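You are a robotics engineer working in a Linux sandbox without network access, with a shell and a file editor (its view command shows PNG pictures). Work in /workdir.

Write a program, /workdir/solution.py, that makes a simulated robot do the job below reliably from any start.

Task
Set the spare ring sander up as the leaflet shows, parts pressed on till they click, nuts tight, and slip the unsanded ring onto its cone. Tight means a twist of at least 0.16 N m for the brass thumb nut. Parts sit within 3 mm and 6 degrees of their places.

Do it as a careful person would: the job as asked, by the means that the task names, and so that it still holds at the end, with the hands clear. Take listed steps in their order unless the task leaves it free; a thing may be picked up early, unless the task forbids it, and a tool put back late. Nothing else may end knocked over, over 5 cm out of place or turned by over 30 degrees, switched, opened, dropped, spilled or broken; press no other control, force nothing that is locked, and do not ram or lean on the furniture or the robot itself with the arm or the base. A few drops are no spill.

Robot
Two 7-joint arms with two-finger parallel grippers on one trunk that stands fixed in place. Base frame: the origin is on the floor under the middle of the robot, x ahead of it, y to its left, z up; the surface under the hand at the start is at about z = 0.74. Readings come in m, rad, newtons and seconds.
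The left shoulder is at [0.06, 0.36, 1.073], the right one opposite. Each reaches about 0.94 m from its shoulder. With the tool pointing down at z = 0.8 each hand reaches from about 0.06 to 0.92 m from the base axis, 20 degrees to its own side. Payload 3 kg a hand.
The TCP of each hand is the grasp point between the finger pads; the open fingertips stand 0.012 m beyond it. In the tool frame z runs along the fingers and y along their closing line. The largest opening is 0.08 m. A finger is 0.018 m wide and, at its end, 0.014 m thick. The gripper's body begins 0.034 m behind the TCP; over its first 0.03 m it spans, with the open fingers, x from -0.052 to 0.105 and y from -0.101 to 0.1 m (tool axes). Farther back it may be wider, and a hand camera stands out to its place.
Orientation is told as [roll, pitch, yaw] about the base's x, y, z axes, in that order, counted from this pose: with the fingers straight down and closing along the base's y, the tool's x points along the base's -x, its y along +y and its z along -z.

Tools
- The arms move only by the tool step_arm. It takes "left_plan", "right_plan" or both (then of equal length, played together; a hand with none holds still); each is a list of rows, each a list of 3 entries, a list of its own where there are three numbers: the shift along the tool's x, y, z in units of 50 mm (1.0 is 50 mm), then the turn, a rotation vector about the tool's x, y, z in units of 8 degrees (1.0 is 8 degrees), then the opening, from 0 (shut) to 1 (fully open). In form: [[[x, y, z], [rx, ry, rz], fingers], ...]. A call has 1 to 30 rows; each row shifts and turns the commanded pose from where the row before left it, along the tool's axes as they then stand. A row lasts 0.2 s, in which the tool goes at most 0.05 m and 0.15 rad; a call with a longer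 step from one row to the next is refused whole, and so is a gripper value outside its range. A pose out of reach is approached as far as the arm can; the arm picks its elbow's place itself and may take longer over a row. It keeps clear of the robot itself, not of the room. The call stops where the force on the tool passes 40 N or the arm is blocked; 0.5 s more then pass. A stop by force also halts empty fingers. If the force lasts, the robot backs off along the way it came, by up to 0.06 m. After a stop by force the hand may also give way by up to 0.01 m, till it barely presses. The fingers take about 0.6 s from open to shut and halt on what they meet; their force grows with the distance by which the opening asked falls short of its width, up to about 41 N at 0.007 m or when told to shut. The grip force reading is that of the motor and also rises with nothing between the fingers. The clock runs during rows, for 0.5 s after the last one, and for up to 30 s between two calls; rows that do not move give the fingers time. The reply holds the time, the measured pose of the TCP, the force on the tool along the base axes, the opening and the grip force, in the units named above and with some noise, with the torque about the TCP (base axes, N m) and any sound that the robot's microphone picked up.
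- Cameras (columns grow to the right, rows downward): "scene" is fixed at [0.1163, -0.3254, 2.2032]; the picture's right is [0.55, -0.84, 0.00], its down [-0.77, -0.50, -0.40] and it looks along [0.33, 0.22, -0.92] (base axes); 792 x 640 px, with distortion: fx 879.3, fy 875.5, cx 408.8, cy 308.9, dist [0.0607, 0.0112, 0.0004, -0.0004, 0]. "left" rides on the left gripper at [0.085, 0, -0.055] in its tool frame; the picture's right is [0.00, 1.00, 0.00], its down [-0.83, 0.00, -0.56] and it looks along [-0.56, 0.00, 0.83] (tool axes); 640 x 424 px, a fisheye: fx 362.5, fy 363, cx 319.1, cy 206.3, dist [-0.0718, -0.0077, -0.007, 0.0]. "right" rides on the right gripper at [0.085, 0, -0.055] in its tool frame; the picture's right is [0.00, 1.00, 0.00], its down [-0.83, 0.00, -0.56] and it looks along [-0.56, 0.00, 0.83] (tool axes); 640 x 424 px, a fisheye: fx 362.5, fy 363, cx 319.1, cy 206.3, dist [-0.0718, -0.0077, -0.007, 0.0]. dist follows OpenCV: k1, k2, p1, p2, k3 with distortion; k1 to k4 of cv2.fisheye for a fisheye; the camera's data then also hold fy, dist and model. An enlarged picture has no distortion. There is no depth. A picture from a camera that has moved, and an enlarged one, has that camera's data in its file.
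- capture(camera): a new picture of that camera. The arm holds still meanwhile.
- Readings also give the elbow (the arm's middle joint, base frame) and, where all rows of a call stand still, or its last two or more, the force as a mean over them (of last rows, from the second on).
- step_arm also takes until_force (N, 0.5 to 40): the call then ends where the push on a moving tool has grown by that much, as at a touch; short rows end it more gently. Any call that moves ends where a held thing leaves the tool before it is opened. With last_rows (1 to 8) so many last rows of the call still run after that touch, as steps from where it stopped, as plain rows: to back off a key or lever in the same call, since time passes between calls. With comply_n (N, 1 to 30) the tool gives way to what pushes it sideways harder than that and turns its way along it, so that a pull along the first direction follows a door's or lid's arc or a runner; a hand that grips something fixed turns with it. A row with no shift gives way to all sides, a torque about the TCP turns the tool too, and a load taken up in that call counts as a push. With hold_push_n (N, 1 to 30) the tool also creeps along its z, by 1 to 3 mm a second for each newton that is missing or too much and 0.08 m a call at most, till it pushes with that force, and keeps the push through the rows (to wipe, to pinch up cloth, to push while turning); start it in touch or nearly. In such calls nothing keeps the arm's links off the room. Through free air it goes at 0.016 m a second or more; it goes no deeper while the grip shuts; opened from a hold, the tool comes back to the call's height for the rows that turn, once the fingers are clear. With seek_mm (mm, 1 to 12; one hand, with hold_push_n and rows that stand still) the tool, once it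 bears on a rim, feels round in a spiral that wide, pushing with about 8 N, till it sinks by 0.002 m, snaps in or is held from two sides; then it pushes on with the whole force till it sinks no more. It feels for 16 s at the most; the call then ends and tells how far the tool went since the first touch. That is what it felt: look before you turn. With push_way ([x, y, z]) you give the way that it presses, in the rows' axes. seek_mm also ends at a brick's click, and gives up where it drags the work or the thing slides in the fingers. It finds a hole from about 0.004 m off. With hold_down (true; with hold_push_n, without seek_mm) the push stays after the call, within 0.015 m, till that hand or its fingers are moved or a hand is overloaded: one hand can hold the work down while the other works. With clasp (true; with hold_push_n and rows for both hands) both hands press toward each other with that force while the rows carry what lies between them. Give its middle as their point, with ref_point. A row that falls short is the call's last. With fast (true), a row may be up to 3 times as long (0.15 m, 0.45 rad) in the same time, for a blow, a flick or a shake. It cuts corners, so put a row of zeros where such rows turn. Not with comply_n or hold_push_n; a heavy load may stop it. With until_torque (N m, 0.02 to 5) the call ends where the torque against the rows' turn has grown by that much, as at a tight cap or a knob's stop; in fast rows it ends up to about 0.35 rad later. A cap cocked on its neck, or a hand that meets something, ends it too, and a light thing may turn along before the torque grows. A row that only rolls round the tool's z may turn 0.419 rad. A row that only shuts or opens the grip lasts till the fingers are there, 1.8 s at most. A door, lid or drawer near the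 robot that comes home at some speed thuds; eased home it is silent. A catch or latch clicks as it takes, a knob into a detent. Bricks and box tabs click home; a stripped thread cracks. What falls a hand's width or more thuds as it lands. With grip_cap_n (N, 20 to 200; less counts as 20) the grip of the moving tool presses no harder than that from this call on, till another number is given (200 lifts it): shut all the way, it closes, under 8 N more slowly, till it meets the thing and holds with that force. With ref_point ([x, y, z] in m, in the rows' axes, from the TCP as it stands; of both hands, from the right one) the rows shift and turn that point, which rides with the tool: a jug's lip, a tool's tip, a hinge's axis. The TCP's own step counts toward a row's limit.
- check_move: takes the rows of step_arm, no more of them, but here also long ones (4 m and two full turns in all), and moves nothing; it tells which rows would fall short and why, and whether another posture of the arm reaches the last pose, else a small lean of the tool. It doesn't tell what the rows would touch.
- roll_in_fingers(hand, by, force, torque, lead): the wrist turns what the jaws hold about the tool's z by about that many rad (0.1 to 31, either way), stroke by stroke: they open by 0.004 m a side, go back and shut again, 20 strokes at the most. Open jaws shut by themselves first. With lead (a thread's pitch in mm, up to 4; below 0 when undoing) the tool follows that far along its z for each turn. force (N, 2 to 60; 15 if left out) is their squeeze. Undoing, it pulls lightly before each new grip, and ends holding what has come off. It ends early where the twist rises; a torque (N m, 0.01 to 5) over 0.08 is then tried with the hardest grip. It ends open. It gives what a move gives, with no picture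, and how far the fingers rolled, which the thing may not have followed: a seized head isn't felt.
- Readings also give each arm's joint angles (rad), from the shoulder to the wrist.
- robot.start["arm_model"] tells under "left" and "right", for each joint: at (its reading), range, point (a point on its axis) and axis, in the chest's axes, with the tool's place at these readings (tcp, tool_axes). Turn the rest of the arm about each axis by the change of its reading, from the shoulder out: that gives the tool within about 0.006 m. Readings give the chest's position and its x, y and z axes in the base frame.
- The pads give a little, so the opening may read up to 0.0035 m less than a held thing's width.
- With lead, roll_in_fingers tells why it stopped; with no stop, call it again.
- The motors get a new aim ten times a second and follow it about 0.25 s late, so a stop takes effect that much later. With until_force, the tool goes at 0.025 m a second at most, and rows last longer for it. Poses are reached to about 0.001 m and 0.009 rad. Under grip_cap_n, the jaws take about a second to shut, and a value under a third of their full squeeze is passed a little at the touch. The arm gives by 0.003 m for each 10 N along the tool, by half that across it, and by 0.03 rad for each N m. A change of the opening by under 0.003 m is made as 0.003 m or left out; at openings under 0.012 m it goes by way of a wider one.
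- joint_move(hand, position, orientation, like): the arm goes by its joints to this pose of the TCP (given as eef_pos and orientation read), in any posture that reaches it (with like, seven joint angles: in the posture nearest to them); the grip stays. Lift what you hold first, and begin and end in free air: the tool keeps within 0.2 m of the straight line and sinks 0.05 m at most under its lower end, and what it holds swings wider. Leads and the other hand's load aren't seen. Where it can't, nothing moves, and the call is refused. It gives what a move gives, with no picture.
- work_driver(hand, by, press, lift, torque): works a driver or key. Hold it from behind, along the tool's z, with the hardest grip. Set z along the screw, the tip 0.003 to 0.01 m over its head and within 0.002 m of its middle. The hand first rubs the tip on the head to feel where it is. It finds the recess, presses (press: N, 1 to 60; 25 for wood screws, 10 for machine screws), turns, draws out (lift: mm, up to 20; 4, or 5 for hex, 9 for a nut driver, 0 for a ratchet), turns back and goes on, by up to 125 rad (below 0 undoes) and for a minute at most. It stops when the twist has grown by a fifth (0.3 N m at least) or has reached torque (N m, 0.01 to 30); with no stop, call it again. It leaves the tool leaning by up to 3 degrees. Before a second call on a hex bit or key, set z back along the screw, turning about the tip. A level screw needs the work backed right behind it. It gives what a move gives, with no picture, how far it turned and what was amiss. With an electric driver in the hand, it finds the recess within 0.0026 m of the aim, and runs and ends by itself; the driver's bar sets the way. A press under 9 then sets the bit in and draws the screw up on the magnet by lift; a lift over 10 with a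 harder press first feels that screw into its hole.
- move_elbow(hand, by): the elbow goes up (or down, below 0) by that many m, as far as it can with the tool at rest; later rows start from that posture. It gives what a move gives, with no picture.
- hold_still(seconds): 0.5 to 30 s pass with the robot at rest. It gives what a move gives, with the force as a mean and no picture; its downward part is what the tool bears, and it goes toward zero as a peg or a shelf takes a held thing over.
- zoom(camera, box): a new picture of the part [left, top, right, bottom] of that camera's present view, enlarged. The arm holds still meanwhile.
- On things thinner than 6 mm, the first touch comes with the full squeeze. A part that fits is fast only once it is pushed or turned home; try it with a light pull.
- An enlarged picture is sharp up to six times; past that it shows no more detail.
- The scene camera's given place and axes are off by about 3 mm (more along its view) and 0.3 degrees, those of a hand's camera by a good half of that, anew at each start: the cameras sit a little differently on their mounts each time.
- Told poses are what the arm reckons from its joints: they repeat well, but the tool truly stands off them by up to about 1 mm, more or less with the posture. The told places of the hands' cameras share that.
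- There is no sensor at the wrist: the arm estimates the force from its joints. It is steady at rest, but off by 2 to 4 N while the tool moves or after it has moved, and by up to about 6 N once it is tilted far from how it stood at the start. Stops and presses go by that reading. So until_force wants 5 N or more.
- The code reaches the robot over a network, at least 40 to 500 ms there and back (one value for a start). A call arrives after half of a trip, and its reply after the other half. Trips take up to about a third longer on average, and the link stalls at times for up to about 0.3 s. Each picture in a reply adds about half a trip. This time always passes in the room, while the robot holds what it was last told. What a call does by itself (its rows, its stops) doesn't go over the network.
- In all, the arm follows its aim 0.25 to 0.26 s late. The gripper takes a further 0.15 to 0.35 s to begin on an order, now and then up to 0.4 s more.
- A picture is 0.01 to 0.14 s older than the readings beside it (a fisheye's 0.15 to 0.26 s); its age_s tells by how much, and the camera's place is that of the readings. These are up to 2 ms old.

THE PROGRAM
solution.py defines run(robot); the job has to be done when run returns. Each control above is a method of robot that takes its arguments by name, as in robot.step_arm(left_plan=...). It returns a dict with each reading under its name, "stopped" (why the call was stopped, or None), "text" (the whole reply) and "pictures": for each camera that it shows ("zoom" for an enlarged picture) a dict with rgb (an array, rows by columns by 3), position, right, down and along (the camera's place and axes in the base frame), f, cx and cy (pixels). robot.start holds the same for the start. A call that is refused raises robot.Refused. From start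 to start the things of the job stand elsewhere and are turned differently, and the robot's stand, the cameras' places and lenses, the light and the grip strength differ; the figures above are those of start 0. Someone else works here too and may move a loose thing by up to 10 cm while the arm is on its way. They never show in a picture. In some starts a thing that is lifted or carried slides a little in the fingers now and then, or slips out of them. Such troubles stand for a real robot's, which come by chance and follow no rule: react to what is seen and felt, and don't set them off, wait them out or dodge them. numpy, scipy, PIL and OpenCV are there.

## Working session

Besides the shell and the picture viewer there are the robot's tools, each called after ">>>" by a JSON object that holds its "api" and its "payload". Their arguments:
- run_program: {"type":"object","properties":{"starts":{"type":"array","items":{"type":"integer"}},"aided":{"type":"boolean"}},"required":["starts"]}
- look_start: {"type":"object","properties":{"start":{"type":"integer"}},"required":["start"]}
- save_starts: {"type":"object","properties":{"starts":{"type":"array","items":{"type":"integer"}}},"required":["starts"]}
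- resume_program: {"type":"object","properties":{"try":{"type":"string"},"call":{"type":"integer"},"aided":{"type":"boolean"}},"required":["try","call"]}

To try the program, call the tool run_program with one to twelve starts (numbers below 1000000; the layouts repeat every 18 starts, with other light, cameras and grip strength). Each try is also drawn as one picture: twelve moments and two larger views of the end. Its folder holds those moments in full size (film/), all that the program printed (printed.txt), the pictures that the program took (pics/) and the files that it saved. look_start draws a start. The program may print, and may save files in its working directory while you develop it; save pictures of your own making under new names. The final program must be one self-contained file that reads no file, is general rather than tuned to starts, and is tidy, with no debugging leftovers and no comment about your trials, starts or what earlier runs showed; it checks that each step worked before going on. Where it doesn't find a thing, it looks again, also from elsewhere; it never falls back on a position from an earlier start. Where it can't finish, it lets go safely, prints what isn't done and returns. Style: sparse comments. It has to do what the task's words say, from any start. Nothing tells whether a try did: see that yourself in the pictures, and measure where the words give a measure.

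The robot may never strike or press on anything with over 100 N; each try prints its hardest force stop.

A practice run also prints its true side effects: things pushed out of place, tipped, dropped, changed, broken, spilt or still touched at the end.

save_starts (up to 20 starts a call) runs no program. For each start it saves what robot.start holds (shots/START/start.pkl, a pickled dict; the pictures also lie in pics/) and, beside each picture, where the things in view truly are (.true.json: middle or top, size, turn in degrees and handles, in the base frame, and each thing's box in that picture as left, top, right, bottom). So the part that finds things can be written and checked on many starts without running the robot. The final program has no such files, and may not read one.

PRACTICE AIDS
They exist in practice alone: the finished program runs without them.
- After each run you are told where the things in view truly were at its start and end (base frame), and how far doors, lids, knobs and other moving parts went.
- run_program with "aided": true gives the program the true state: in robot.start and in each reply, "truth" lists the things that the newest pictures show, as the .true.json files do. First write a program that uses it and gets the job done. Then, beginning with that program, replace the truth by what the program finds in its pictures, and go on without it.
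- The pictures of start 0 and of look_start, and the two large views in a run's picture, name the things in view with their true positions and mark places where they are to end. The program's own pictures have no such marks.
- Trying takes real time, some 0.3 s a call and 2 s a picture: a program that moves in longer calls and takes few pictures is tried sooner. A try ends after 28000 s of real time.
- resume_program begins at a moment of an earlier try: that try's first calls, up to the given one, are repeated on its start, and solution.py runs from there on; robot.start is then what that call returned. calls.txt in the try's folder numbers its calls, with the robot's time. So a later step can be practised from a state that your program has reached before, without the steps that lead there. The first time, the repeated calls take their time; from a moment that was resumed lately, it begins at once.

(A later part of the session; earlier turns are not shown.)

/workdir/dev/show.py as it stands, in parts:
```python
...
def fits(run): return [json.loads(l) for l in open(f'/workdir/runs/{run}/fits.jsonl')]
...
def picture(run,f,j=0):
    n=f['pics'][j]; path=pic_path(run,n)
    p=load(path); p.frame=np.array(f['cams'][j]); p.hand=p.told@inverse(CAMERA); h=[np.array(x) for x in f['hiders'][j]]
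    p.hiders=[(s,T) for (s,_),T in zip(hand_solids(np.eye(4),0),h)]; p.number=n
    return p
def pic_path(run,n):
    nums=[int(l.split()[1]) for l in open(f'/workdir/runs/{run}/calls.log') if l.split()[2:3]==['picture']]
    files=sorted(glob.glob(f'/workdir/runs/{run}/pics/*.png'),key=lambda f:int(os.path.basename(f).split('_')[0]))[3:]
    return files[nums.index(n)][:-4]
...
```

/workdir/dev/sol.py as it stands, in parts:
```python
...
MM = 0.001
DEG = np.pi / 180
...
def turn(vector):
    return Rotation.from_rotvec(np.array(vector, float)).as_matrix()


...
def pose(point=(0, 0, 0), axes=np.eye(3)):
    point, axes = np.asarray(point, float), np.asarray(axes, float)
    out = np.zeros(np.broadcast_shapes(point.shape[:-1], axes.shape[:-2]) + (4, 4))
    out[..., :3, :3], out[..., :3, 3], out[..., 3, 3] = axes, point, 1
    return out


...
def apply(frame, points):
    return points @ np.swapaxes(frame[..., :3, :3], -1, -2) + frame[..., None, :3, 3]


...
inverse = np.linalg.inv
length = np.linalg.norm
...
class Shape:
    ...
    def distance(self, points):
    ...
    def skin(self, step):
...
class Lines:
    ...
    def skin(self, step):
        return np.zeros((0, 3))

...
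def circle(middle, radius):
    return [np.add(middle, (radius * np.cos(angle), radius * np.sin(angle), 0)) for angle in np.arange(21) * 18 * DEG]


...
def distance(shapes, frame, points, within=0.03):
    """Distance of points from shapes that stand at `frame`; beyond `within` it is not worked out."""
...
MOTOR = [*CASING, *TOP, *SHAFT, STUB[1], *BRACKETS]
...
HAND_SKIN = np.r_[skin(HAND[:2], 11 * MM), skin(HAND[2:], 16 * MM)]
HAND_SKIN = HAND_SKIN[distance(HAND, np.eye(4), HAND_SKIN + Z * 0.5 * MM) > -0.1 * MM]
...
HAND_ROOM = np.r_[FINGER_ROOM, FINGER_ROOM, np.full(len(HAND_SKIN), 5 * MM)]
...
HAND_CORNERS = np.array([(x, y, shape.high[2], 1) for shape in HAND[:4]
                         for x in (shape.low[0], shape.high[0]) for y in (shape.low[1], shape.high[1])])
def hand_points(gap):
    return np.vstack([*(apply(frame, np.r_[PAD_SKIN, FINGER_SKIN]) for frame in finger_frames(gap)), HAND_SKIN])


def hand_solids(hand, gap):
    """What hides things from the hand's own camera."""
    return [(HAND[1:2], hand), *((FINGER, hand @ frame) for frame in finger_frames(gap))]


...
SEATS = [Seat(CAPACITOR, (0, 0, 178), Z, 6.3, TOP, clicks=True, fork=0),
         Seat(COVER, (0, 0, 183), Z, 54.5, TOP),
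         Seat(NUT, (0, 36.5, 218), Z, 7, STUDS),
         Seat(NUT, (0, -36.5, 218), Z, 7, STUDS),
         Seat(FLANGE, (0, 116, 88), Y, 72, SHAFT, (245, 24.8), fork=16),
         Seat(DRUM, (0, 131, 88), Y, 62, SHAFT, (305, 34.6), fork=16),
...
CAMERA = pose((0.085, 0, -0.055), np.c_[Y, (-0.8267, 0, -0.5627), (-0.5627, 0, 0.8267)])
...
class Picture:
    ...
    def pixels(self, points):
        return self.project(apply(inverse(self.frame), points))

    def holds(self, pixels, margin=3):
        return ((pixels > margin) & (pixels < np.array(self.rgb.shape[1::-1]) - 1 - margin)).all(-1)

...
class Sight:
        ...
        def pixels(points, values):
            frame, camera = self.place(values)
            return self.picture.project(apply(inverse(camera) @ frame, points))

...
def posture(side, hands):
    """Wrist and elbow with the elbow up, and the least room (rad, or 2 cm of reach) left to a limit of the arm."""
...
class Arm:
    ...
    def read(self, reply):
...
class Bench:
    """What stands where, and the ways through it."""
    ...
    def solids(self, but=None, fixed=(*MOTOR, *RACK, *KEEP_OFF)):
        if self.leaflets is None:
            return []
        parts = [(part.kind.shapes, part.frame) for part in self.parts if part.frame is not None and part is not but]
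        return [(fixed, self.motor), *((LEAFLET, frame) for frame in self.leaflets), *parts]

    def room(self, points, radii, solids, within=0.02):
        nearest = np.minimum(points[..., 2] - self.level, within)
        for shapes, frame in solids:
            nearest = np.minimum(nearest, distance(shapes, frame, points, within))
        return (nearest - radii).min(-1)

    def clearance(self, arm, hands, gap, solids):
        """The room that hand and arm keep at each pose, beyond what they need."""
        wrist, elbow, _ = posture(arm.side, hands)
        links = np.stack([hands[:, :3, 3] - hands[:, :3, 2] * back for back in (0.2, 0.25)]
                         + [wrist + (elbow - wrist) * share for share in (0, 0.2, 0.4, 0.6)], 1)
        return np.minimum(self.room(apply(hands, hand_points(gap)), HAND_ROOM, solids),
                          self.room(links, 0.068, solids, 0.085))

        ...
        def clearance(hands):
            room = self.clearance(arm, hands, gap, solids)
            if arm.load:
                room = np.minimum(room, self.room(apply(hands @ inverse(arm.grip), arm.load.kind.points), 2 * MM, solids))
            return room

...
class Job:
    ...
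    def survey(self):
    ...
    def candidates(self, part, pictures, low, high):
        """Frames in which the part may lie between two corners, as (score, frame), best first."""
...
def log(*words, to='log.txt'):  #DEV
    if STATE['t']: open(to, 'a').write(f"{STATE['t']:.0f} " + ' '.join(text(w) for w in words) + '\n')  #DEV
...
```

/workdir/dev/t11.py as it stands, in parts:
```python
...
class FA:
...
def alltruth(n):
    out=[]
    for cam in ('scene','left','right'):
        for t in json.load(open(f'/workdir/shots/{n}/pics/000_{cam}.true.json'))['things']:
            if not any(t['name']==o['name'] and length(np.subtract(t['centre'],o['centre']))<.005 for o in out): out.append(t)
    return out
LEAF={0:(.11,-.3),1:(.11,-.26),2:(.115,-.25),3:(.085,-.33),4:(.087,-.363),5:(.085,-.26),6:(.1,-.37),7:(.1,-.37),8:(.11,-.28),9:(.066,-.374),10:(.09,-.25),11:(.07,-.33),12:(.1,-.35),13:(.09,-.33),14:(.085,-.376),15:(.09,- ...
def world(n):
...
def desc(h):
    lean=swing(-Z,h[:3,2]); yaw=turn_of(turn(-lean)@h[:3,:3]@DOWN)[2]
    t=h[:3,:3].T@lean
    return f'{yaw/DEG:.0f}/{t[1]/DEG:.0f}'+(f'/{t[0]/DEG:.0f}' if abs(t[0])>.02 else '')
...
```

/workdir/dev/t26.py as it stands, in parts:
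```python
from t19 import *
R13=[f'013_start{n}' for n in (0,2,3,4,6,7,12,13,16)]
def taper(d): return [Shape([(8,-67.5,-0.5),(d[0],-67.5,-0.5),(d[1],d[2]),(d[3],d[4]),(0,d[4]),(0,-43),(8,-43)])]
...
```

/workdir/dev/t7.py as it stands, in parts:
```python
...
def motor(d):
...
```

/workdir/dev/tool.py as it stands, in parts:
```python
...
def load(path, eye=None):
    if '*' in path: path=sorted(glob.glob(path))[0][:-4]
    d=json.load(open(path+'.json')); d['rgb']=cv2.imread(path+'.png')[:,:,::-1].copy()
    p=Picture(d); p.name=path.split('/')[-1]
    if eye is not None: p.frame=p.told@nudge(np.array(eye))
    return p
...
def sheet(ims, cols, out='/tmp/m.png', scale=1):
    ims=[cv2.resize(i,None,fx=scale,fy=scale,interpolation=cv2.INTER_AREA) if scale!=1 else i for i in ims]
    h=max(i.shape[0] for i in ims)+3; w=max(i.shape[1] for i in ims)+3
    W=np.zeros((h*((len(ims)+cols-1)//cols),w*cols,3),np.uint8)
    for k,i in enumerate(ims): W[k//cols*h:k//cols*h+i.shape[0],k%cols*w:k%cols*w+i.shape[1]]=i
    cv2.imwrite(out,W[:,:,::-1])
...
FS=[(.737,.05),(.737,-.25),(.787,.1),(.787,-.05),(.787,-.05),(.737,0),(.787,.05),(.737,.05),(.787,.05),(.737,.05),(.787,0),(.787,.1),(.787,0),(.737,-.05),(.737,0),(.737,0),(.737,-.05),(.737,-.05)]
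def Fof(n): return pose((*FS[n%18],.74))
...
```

```bash
cd /workdir/dev && cat > t28.py <<'E'
"""brute force: best margin of skewed grips for tight parts"""
from t11 import *
from multiprocessing import Pool
def search(a):
    n,k=a; b=world(n); rng=np.random.default_rng(0)
    for j in range(k): b.parts[j].frame=b.motor@SEATS[j].frame
    if k==2: b.parts[2],b.parts[3]=b.parts[2],b.parts[3]
    p=b.parts[k]; kind=p.kind; solids=b.solids(p); P=skin(kind.shapes,2.5*MM); out=[f'{n} {kind.name} {((p.frame-b.motor)[:2,3]*1000).round()}']
    for lim in (0,12,20,30):
      best=[]
      for arm in (FA(1),FA(-1)):
        N=150000; g=rng.integers(len(kind.grips),size=N)
        sk=np.zeros((N,3)); r=lim*DEG*np.sqrt(rng.random(N)); th=rng.random(N)*7; sk[:,0]=r*np.cos(th); sk[:,2]=r*np.sin(th)
        spin=pose(axes=turn(Z*rng.random(N)[:,None]*7*kind.round))
        G=spin@kind.grips[g]@pose(Z*.006,turn(sk))@pose(-Z*.006); H=p.frame@G
        ok=(H[:,2,2]<-.42); H,G=H[ok],G[ok]
        ok=((H[:,2]@HAND_CORNERS.T).min(1)>.744); H,G=H[ok],G[ok]
        ok=posture(arm.side,H)[2]>.12; H,G=H[ok],G[ok]
        if not len(H): continue
        H,G=H[:6000],G[:6000]
        c=b.room(apply(H,HAND_SKIN[::9]),0,solids); o=np.argsort(-c)[:500]; H,G=H[o],G[o]
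        for h,g in zip(H,G):
            L=apply(inverse(g),P); m=(np.abs(L[:,0])<.0105)&(L[:,2]<.013)&(L[:,2]>-.022)
            if not m.any(): continue
            w=2*np.abs(L[m,1]).max()
            if w>.073: continue
            r=min(b.clearance(arm,h[None],w+.007,solids)[0],b.room(apply(h,hand_points(w+.007)),HAND_ROOM,[(kind.shapes,p.frame)]))
            best.append((min(r,.002),r,arm.name+desc(h),w))
      best.sort(reverse=True)
      out.append(f'skew{lim}: '+(f'{best[0][1]*1000:.1f} {best[0][2]} w{best[0][3]*1000:.0f} n{sum(x[1]>0 for x in best)}' if best else 'none'))
    return ' | '.join(out)
if __name__=='__main__':
    with Pool(2) as P:
        for r in P.imap(search,[(2,0),(2,2),(2,3),(8,0),(9,2),(9,3),(10,0),(10,2),(10,3),(11,0),(14,1),(15,2),(15,3),(17,0),(17,2),(17,3)]): print(r,flush=True)
E
time python t28.py
```

```text
multiprocessing.pool.RemoteTraceback: 
"""
Traceback (most recent call last):
  File "/workdir/dev/t28.py", line 8, in search
    p=b.parts[k]; kind=p.kind; solids=b.solids(p); P=skin(kind.shapes,2.5*MM); out=[f'{n} {kind.name} {((p.frame-b.motor)[:2,3]*1000).round()}']
                                                                                                         ~~~~~~~^~~~~~~~
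TypeError: unsupported operand type(s) for -: 'NoneType' and 'float'
"""

The above exception was the direct cause of the following exception:

Traceback (most recent call last):
  File "/workdir/dev/t28.py", line 34, in <module>
    for r in P.imap(search,[(2,0),(2,2),(2,3),(8,0),(9,2),(9,3),(10,0),(10,2),(10,3),(11,0),(14,1),(15,2),(15,3),(17,0),(17,2),(17,3)]): print(r,flush=True)
             ~~~~~~^^^^^^^^^^^^^^^^^^^^^^^^^^^^^^^^^^^^^^^^^^^^^^^^^^^^^^^^^^^^^^^^^^^^^^^^^^^^^^^^^^^^^^^^^^^^^^^^^^^^^^^^^^^^^^^^^^^^
TypeError: unsupported operand type(s) for -: 'NoneType' and 'float'

real	0m1.670s
user	0m1.683s
sys	0m0.187s
```

```bash
cd /workdir && ls runs/010_start20 runs/013_start17; ls runs/010_start20/pics | head -12 | tr '\n' ' '; cd dev; python - <<'E'
from t11 import *
for n in range(18):
    b=world(n); print(n,FS[n],[ (p.kind.name[:3]+p.kind.name[-1],((p.frame-b.motor)[:2,3]*1000).round().astype(int).tolist()) if p.frame is not None else p.kind.name+' ???' for p in b.parts if p.seat.pocket is None])
E
```

```text
runs/010_start20:
calls.txt
film
film.png
pics
printed.txt
solution.py

runs/013_start17:
calls.log
calls.txt
film
film.png
fits.jsonl
log.txt
pics
printed.txt
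solution.py
000_left.json 000_left.png 000_right.json 000_right.png 000_scene.json 000_scene.png 005_left.json 005_left.png 008_left.json 008_left.png 012_zoom.json 012_zoom.png 0 (0.737, 0.05) [('capr', [83, 339]), ('capr', [57, 173]), ('thut', [-14, 372]), ('thut', [-370, 119]), ('dusn', [-43, -492])]
1 (0.737, -0.25) [('capr', [130, 454]), ('capr', [93, 166]), ('thut', [110, 283]), ('thut', [-323, -29]), ('dusn', [-3, -385])]
2 (0.787, 0.1) ['capacitor ???', ('capr', [-330, 201]), ('thut', [-65, 113]), ('thut', [-139, 394]), ('dusn', [-17, -467])]
3 (0.787, -0.05) [('capr', [-92, 188]), ('capr', [-149, 421]), ('thut', [130, 216]), ('thut', [-302, 236]), ('dusn', [-41, -430])]
4 (0.787, -0.05) [('capr', [-187, 437]), ('capr', [24, 359]), ('thut', [120, 201]), ('thut', [-20, 224]), ('dusn', [-30, -340])]
5 (0.737, 0) [('capr', [36, 436]), ('capr', [53, 275]), ('thut', [-103, 275]), ('thut', [-44, 329]), ('dusn', [-111, -516])]
6 (0.787, 0.05) [('capr', [-105, 160]), ('capr', [0, 219]), ('thut', [-289, 266]), ('thut', [-159, 396]), ('dusn', [-23, -391])]
7 (0.737, 0.05) [('capr', [86, 253]), ('capr', [-2, 416]), ('thut', [1, 261]), ('thut', [-64, 132]), ('dusn', [-86, -525])]
8 (0.787, 0.05) [('capr', [79, 122]), ('capr', [25, 227]), ('thut', [40, 339]), ('thut', [-286, 232]), ('dusn', [-43, -469])]
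9 (0.737, 0.05) [('capr', [-105, 449]), ('capr', [60, 415]), ('thut', [-348, 144]), ('thut', [82, 78]), ('dusn', [-83, -502])]
10 (0.787, 0) [('capr', [86, 72]), ('capr', [8, 392]), ('thut', [28, 169]), ('thut', [-51, -96]), ('dusn', [-189, -497])]
11 (0.787, 0.1) [('capr', [25, 132]), ('capr', [62, 330]), ('thut', [-326, 163]), ('thut', [-56, 221]), ('dusn', [-126, -521])]
12 (0.787, 0) [('capr', [-87, 349]), ('capr', [-57, 256]), ('thut', [18, 193]), ('thut', [-262, 346]), ('dusn', [-37, -517])]
13 (0.737, -0.05) [('capr', [85, 294]), ('capr', [111, 213]), ('thut', [104, 378]), ('thut', [-30, 126]), ('dusn', [-10, -490])]
14 (0.737, 0) [('capr', [14, 342]), ('capr', [168, 148]), ('thut', [44, 214]), ('thut', [-356, 192]), ('dusn', [-78, -504])]
15 (0.737, 0) [('capr', [-229, 436]), ('capr', [17, 335]), ('thut', [50, 201]), ('thut', [106, 118]), ('dusn', [-3, -508])]
16 (0.737, -0.05) [('capr', [-238, 414]), ('capr', [130, 402]), ('thut', [-102, 105]), ('thut', [-124, 456]), ('dusn', [-26, -405])]
17 (0.737, -0.05) [('capr', [-305, 219]), ('capr', [-20, 339]), ('thut', [-250, 157]), 'thumb nut ???', ('dusn', [-41, -355])]
```

```bash
cd /workdir/dev && python - <<'E'
from show import *
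f=max((f for f in fits('013_start2') if f['name']=='capacitor'),key=lambda f:f['share']); print(np.array(f['frame']).round(3),f['true'])
E
python - <<'E'
s=open('/workdir/dev/t11.py').read()
s=s.replace("    return out\nLEAF","""    if n==2: out.append(dict(name='black capacitor',centre=[.879,.148,.753],yaw=YAW2))
    if n==17: out.append(dict(name='brass thumb nut',centre=[.804,.103,.748],yaw=0))
    return out
YAW2=0
LEAF""")
open('/workdir/dev/t11.py','w').write(s)
E
grep -h -m2 -o '"name": "black capacitor"[^}]*' ../runs/013_start2/pics/*.json | head -2
```

```text
[[ 0.   -1.    0.08  0.88]
 [ 0.    0.08  1.    0.15]
 [-1.    0.    0.    0.75]
 [ 0.    0.    0.    1.  ]] [0.879, 0.148, 0.753]
```

```bash
cd /workdir/dev && sed -i 's/^YAW2=0/YAW2=175.4/' t11.py && time python t28.py
```

```text
2 capacitor [92. 48.] | skew0: -44.2 L175/20 w32 n0 | skew12: -38.5 L175/20/-12 w34 n0 | skew20: -17.4 L84/34/19 w48 n0 | skew30: -20.5 L88/45/17 w47 n0
2 thumb nut [-65. 113.] | skew0: 2.5 L-19/-15 w24 n3 | skew12: 2.7 L138/45/-7 w25 n9 | skew20: 2.5 L140/50/-10 w27 n3 | skew30: 1.5 R-175/44/5 w26 n6
2 thumb nut [-139.  394.] | skew0: 2.5 L27/45 w24 n374 | skew12: 2.7 L-141/25/-4 w25 n265 | skew20: 2.7 L30/25/-4 w26 n207 | skew30: 2.7 L103/26/7 w25 n153
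8 capacitor [ 79. 122.] | skew0: -36.2 L148/50 w32 n0 | skew12: -3.6 L-121/-0/-10 w43 n0 | skew20: -2.3 L-115/-16/-16 w45 n0 | skew30: -2.6 L-113/-16/-15 w45 n0
9 thumb nut [-348.  144.] | skew0: 2.5 R179/45 w24 n762 | skew12: 2.7 L-2/45/5 w27 n546 | skew20: 2.7 L-142/45/6 w26 n380 | skew30: 2.7 L-158/-11/-7 w29 n348
9 thumb nut [82. 78.] | skew0: -3.5 L83/45 w24 n0 | skew12: -4.5 L81/40/1 w24 n0 | skew20: -6.2 L83/50 w24 n0 | skew30: -5.7 L85/40/-2 w30 n0
10 capacitor [86. 72.] | skew0: -60.0 L166/45 w32 n0 | skew12: -51.8 L173/24/-11 w34 n0 | skew20: -38.8 L-177/18/-13 w40 n0 | skew30: -12.2 L97/37/15 w57 n0
10 thumb nut [ 28. 169.] | skew0: 2.5 L89/45 w24 n44 | skew12: 2.7 L101/50/-6 w26 n26 | skew20: 2.7 L92/50/-5 w25 n10 | skew30: 2.7 L114/50/-9 w27 n10
10 thumb nut [-51. -96.] | skew0: -4.5 L174/45 w24 n0 | skew12: -1.6 L-154/50/6 w26 n0 | skew20: -2.9 L-172/40/15 w27 n0 | skew30: -2.8 L-177/40/12 w27 n0
11 capacitor [ 25. 132.] | skew0: -4.9 L-109/-20 w32 n0 | skew12: -3.8 L77/55/8 w38 n0 | skew20: -3.1 L83/45/5 w39 n0 | skew30: -2.6 L88/45/3 w41 n0
14 capacitor cover [168. 148.] | skew0: none | skew12: 2.9 L112/30/10 w52 n3 | skew20: 3.3 L-58/-26/-10 w60 n126 | skew30: 3.7 L131/41/4 w63 n166
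15 thumb nut [ 50. 201.] | skew0: 2.5 L104/45 w24 n328 | skew12: 2.7 L87/25/-6 w25 n220 | skew20: 2.7 L91/45/4 w25 n160 | skew30: 2.7 L92/40/-4 w25 n130
15 thumb nut [106. 118.] | skew0: -1.2 L-154/10 w24 n0 | skew12: 2.6 L-155/5/-6 w26 n14 | skew20: 2.5 L-151/10/-4 w26 n26 | skew30: 2.5 L-140/-3/-10 w29 n15
17 capacitor [-305.  219.] | skew0: 2.5 R-23/40 w40 n844 | skew12: 3.5 L-123/45/-1 w39 n664 | skew20: 3.5 L-126/30/2 w40 n533 | skew30: 4.2 R-50/45/2 w64 n508
17 thumb nut [-250.  157.] | skew0: 2.5 L-109/45 w24 n762 | skew12: 2.7 L-156/45/8 w27 n538 | skew20: 2.7 L-153/25/-4 w26 n402 | skew30: 2.7 R165/35/-5 w26 n325
17 thumb nut [ 67. 153.] | skew0: 2.5 L-152/-0 w24 n33 | skew12: 2.7 L73/50/6 w27 n40 | skew20: 2.7 L79/49/7 w27 n43 | skew30: 2.7 L82/51/5 w25 n33
real	2m23.520s
user	4m34.531s
sys	0m1.459s
```

```bash
cd /workdir/dev && cat > t29.py <<'E'
"""local optimisation of grips for tight parts, with what limits"""
from t11 import *
from multiprocessing import Pool
def search(a):
    n,k,lim=a; b=world(n); rng=np.random.default_rng(0)
    for j in range(k): b.parts[j].frame=b.motor@SEATS[j].frame
    p=b.parts[k]; kind=p.kind; solids=b.solids(p); P=skin(kind.shapes,2.5*MM); best=[]
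    for arm in (FA(1),FA(-1)):
        N=600000; g=rng.integers(len(kind.grips),size=N)
        sk=np.zeros((N,3)); r=lim*DEG*np.sqrt(rng.random(N)); th=rng.random(N)*7; sk[:,0]=r*np.cos(th); sk[:,2]=r*np.sin(th); sk[:,1]=rng.uniform(-2.5,2.5,N)*DEG
        spin=pose(axes=turn(Z*rng.random(N)[:,None]*7*kind.round))
        G=spin@kind.grips[g]@pose(Z*.006,turn(sk))@pose(-Z*.006); H=p.frame@G
        ok=(H[:,2,2]<-.42); H,G=H[ok],G[ok]
        ok=((H[:,2]@HAND_CORNERS.T).min(1)>.743); H,G=H[ok],G[ok]
        ok=posture(arm.side,H)[2]>.1; H,G=H[ok],G[ok]
        if not len(H): continue
        H,G=H[:15000],G[:15000]
        c=b.room(apply(H,HAND_SKIN[::9]),0,solids); o=np.argsort(-c)[:500]; H,G=H[o],G[o]
        for h,g in zip(H,G):
            L=apply(inverse(g),P); m=(np.abs(L[:,0])<.0105)&(L[:,2]<.013)&(L[:,2]>-.022)
            if not m.any(): continue
            w=2*np.abs(L[m,1]).max(); pts=apply(h,hand_points(w+.007))
            if b.room(pts,HAND_ROOM,[(kind.shapes,p.frame)])<-.002: continue
            best.append((b.clearance(arm,h[None],w+.007,solids)[0],arm,h,w))
    best.sort(key=lambda x:-x[0]); out=f'{n} {kind.name} {((p.frame-b.motor)[:2,3]*1000).round()} skew {lim}'; seen=set()
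    for r,arm,h,w in best:
        key=arm.name,tuple(np.round(h[:2,0]*1.2))
        if key in seen: continue
        seen.add(key); pts=apply(h,hand_points(w+.007)); D=np.array([distance([s],b.motor,pts) for s in MOTOR]); 
        i,j=np.unravel_index((D-HAND_ROOM).argmin(),D.shape)
        out+=f'\n    {r*1000:.1f} {arm.name}{desc(h)} w{w*1000:.0f} shape{i} d{D[i,j]*1000:.1f} tool{(apply(inverse(h),pts[j][None])[0]*1000).round()} motor{((pts[j]-b.motor[:3,3])*1000).round()} reach {posture(arm.side,h)[2]:.2f}'
        if len(seen)>=2: break
    return out
if __name__=='__main__':
    with Pool(2) as P:
        for r in P.imap(search,[(9,3,0),(10,3,0),(10,3,10),(11,0,0),(11,0,15),(8,0,15),(15,3,0)]): print(r,flush=True)
E
time python t29.py; rm -f /tmp/m.png; cat > t30.py <<'E'
from show import *
ims=[]
for run,name in (('013_start4','SHAFT'),('013_start4','STUB')):
    f=next(f for f in fits(run) if f['name']==name)
    F=Fof(4)
for run,num in (('013_start13',None),):
    pass
L=[]
for run in ('013_start13','013_start7','013_start2','013_start1'):
    F=Fof(int(run[9:]))
    for f in sorted(glob.glob(f'/workdir/runs/{run}/pics/*_left.png'))[1:]:
        p=load(f[:-4]); u=p.pixels(apply(F,np.array([[0,.06,.09]])))
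        d=length(p.frame[:3,3]-F[:3,3]-Z*.09)
        if p.holds(u,60)[0] and d<.36: L.append((run,f[-13:],round(d,2),((p.frame-F)[:3,3]*1000).round()))
for l in L: print(l)
E
python t30.py
```

```text
9 thumb nut [82. 78.] skew 0
    -3.1 L83/40 w24 shape16 d1.9 tool[  -6.   88. -110.] motor[  5. 175.  94.] reach 0.33
    -8.1 L-102/-24 w24 shape16 d-3.1 tool[-22. -86. -64.] motor[  1. 108.  82.] reach 0.21
10 thumb nut [-51. -96.] skew 0
    -0.8 L-156/54 w24 shape21 d0.2 tool[-9. 25. 12.] motor[ -41. -118.    8.] reach 0.73
    -1.9 R-90/55 w24 shape2 d5.4 tool[110.   9. -45.] motor[-42. -74. 138.] reach 0.73
10 thumb nut [-51. -96.] skew 10
    -1.1 R-119/52/8 w27 shape0 d3.9 tool[110.   9. -45.] motor[-19. -81. 136.] reach 0.38
    -1.4 L-147/53 w24 shape0 d3.6 tool[105. -13. -45.] motor[-39. -73. 133.] reach 0.53
11 capacitor [ 25. 132.] skew 0
    -5.1 L-109/-21 w32 shape16 d-0.1 tool[-32. -31. -64.] motor[ -5. 141.  85.] reach 0.81
11 capacitor [ 25. 132.] skew 15
    -4.7 L73/48/7 w37 shape16 d0.3 tool[ 61.  13. -45.] motor[  5. 137.  92.] reach 0.40
    -4.9 L-103/-19 w35 shape16 d0.1 tool[-44. -16. -65.] motor[  5. 116.  91.] reach 1.26
8 capacitor [ 79. 122.] skew 15
    -3.4 L-124/4/-12 w44 shape16 d1.6 tool[-32. -63. -78.] motor[ -3. 141.  81.] reach 0.45
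    -4.2 L-115/8/-13 w47 shape16 d0.8 tool[-32. -63. -78.] motor[ -4. 128.  83.] reach 0.68
15 thumb nut [106. 118.] skew 0
    -0.3 L-154/12 w24 shape4 d4.7 tool[ -39.   20. -134.] motor[ 61.  73. 143.] reach 0.13
    -4.4 L109/49 w24 shape16 d0.6 tool[ 24. 102. -78.] motor[ -6. 129.  90.] reach 0.77
('013_start13', '/047_left.png', np.float64(0.18), array([-33., 126., 215.]))
('013_start7', '/053_left.png', np.float64(0.19), array([-61., 132., 216.]))
('013_start2', '/043_left.png', np.float64(0.23), array([-66., 150., 257.]))
('013_start2', '/081_left.png', np.float64(0.18), array([-111.,   83.,  206.]))
real	0m40.561s
user	1m14.776s
sys	0m2.226s
```

```bash
cd /workdir/dev && rm -f /tmp/m.png; cat > t31.py <<'E'
from show import *
run='013_start17'; f=fits(run)[0]; ims=[]
for j in range(3):
    p=picture(run,f,j); im=p.rgb.clip(0,255).astype(np.uint8).copy()
    u=p.pixels(np.array([[.432,.169,.76],[.961,-.312,.76],[.804,.103,.755]]))
    for v in u: cv2.circle(im,v.astype(int).tolist(),18,(0,255,0),1)
    ims.append(im)
p=load(pic_path(run,31)); ims.append(p.rgb.astype(np.uint8))
sheet(ims,2)
E
python t31.py
```

```text
(no output)
```

View /tmp/m.png

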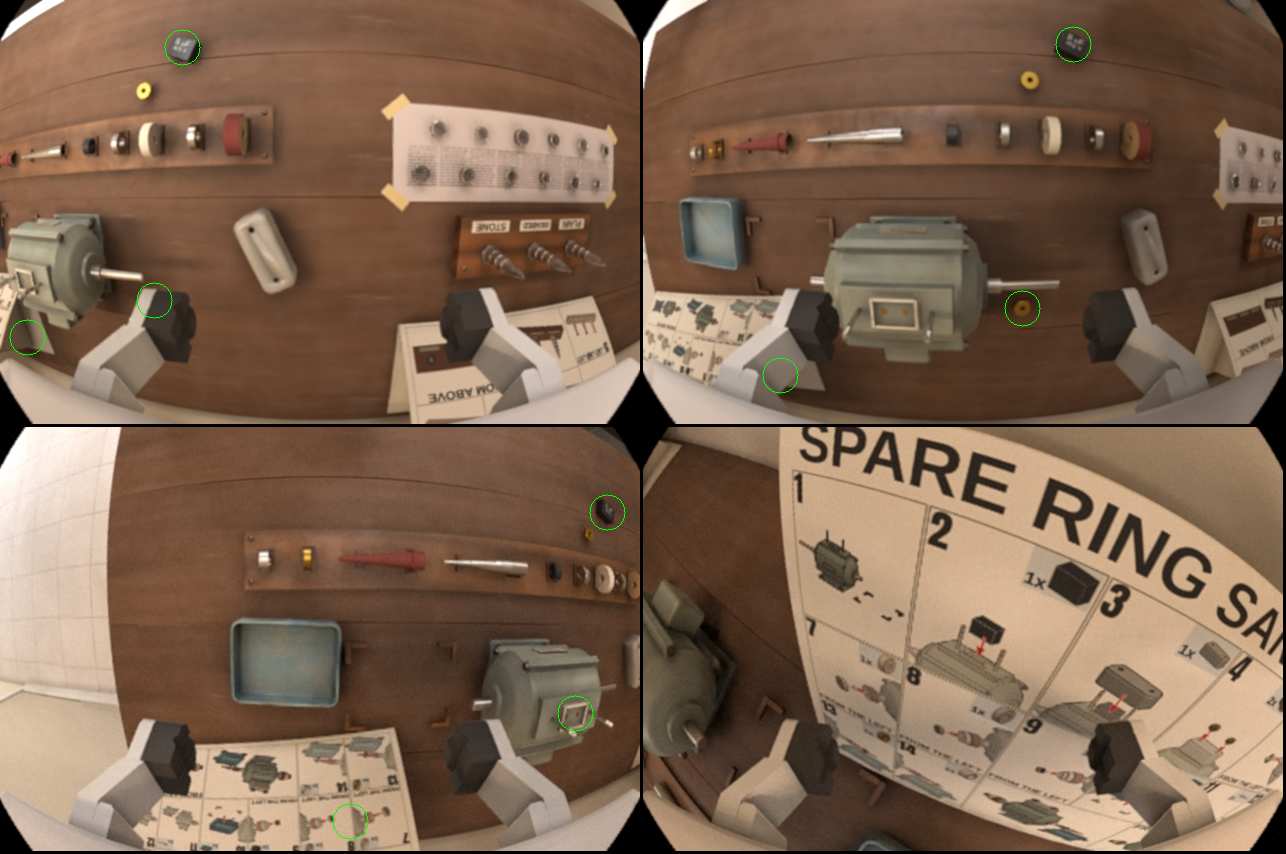

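```bash
cd /workdir/dev && cat > t32.py <<'E'
"""spot scores of the true parts in the overview pictures"""
from show import *
import t11
from multiprocessing import Pool
def over(n):
    if n>=18: 
        ps=survey(n)
        for p in ps: p.hiders=hand_solids(p.told@inverse(CAMERA),.08)
        return ps
    run=f'013_start{n}'; f=fits(run)[0]; return [picture(run,f,j) for j in range(3)]
def one(n):
    w=t11.world(n%18); job=Job.__new__(Job); job.bench=b=Bench(); b.motor=w.motor; b.leaflets=w.leaflets; ps=over(n); out=f'{n}:'
    for p,q in zip(b.parts,w.parts):
        if p.seat.pocket is not None: p.frame=q.frame
    for k in (9,0,1,2,3):
        p,q=b.parts[k],w.parts[k]
        found=job.candidates(p,ps,b.motor[:3,3]-(0.42,0.62,0),b.motor[:3,3]+(0.26,0.53,0))
        same=[x.frame for x in w.parts if x.kind is p.kind]
        t=max([s for s,f in found if length((f-q.frame)[:2,3])<.02],default=0)
        fl=max([(s,((f-b.motor)[:2,3]*100).round().astype(int).tolist()) for s,f in found if min(length((f-x)[:2,3]) for x in same)>.04],default=(0,''))
        out+=f' {p.kind.name[-3:]} {t:.2f}/{fl[0]:.2f}'+(str(fl[1]).replace(' ','') if fl[0]>.27 else '')
        p.frame=q.frame
    return out
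if __name__=='__main__':
    with Pool(2) as P:
        for r in P.imap(one,[0,1,2,3,4,5,6,7,12,13,16,17,*range(18,30)]): print(r,flush=True)
    p=over(17)[1]; light=np.log(cv2.GaussianBlur(p.rgb,(0,0),.8)+6); t=np.dstack([light.mean(2),light[...,0]-light[...,1],light[...,2]-light[...,1]])
    wm=t[...,1]-t[...,2]; lo,hi=np.percentile(wm,(65,95)); wood=np.median(t[(wm>=lo)&(wm<=hi)],0); u=p.pixels(np.array([[.432,.169,.766]]))[0].astype(int)
    print(np.percentile((t-wood)[u[1]-7:u[1]+8,u[0]-8:u[0]+9].reshape(-1,3),(10,50,90),axis=0))
E
python t32.py
```

```text
0: pan 0.57/0.00 tor 0.63/0.27[-13,53] ver 0.44/0.44[14,51] nut 0.77/0.00 nut 0.64/0.00
1: pan 0.61/0.00 tor 0.65/0.35[11,20] ver 0.51/0.31[23,-6] nut 0.73/0.00 nut 0.74/0.00
2: pan 0.56/0.00 tor 0.00/0.31[22,0] ver 0.31/0.43[17,52] nut 0.78/0.00 nut 0.77/0.00
3: pan 0.59/0.00 tor 0.60/0.21 ver 0.37/0.32[16,53] nut 0.75/0.00 nut 0.60/0.00
4: pan 0.60/0.00 tor 0.48/0.20 ver 0.46/0.29[14,53] nut 0.75/0.00 nut 0.77/0.00
5: pan 0.62/0.00 tor 0.69/0.19 ver 0.52/0.39[21,53] nut 0.77/0.00 nut 0.80/0.00
6: pan 0.64/0.00 tor 0.58/0.24 ver 0.42/0.41[15,53] nut 0.53/0.00 nut 0.78/0.00
7: pan 0.63/0.00 tor 0.66/0.24 ver 0.60/0.43[14,52] nut 0.79/0.00 nut 0.77/0.00
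12: pan 0.00/0.00 tor 0.62/0.23 ver 0.31/0.41[17,53] nut 0.77/0.00 nut 0.68/0.00
13: pan 0.60/0.00 tor 0.67/0.38[24,-17] ver 0.64/0.47[20,-10] nut 0.75/0.00 nut 0.78/0.00
16: pan 0.69/0.00 tor 0.39/0.24 ver 0.65/0.53[22,-10] nut 0.68/0.00 nut 0.79/0.00
17: pan 0.67/0.00 tor 0.14/0.31[23,-23] ver 0.56/0.59[20,-18] nut 0.47/0.00 nut 0.76/0.00
18: pan 0.61/0.00 tor 0.70/0.24 ver 0.52/0.37[14,52] nut 0.76/0.00 nut 0.70/0.00
19: pan 0.63/0.00 tor 0.73/0.36[26,-10] ver 0.59/0.35[10,-62] nut 0.75/0.00 nut 0.70/0.00
20: pan 0.65/0.00 tor 0.00/0.22 ver 0.24/0.41[15,52] nut 0.76/0.00 nut 0.73/0.00
21: pan 0.65/0.00 tor 0.50/0.21 ver 0.40/0.40[18,53] nut 0.75/0.00 nut 0.59/0.00
22: pan 0.60/0.00 tor 0.54/0.33[22,-19] ver 0.39/0.34[21,-15] nut 0.76/0.00 nut 0.76/0.00
23: pan 0.65/0.00 tor 0.64/0.24 ver 0.49/0.38[15,53] nut 0.78/0.00 nut 0.77/0.00
24: pan 0.56/0.00 tor 0.53/0.31[-12,53] ver 0.39/0.44[16,53] nut 0.61/0.00 nut 0.73/0.00
25: pan 0.66/0.00 tor 0.68/0.25 ver 0.52/0.35[19,52] nut 0.78/0.00 nut 0.75/0.00
26: pan 0.65/0.00 tor 0.79/0.23 ver 0.54/0.38[13,51] nut 0.76/0.00 nut 0.48/0.00
27: pan 0.67/0.00 tor 0.67/0.30[22,-21] ver 0.53/0.45[19,-17] nut 0.73/0.00 nut 0.00/0.00
28: pan 0.53/0.00 tor 0.00/0.22 ver 0.62/0.38[18,53] nut 0.68/0.00 nut 0.77/0.00
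29: pan 0.65/0.00 tor 0.29/0.24 ver 0.51/0.46[14,52] nut 0.50/0.00 nut 0.79/0.00
[[-0.08 -0.29  0.24]
 [ 0.3  -0.28  0.25]
 [ 0.55 -0.26  0.27]]
```

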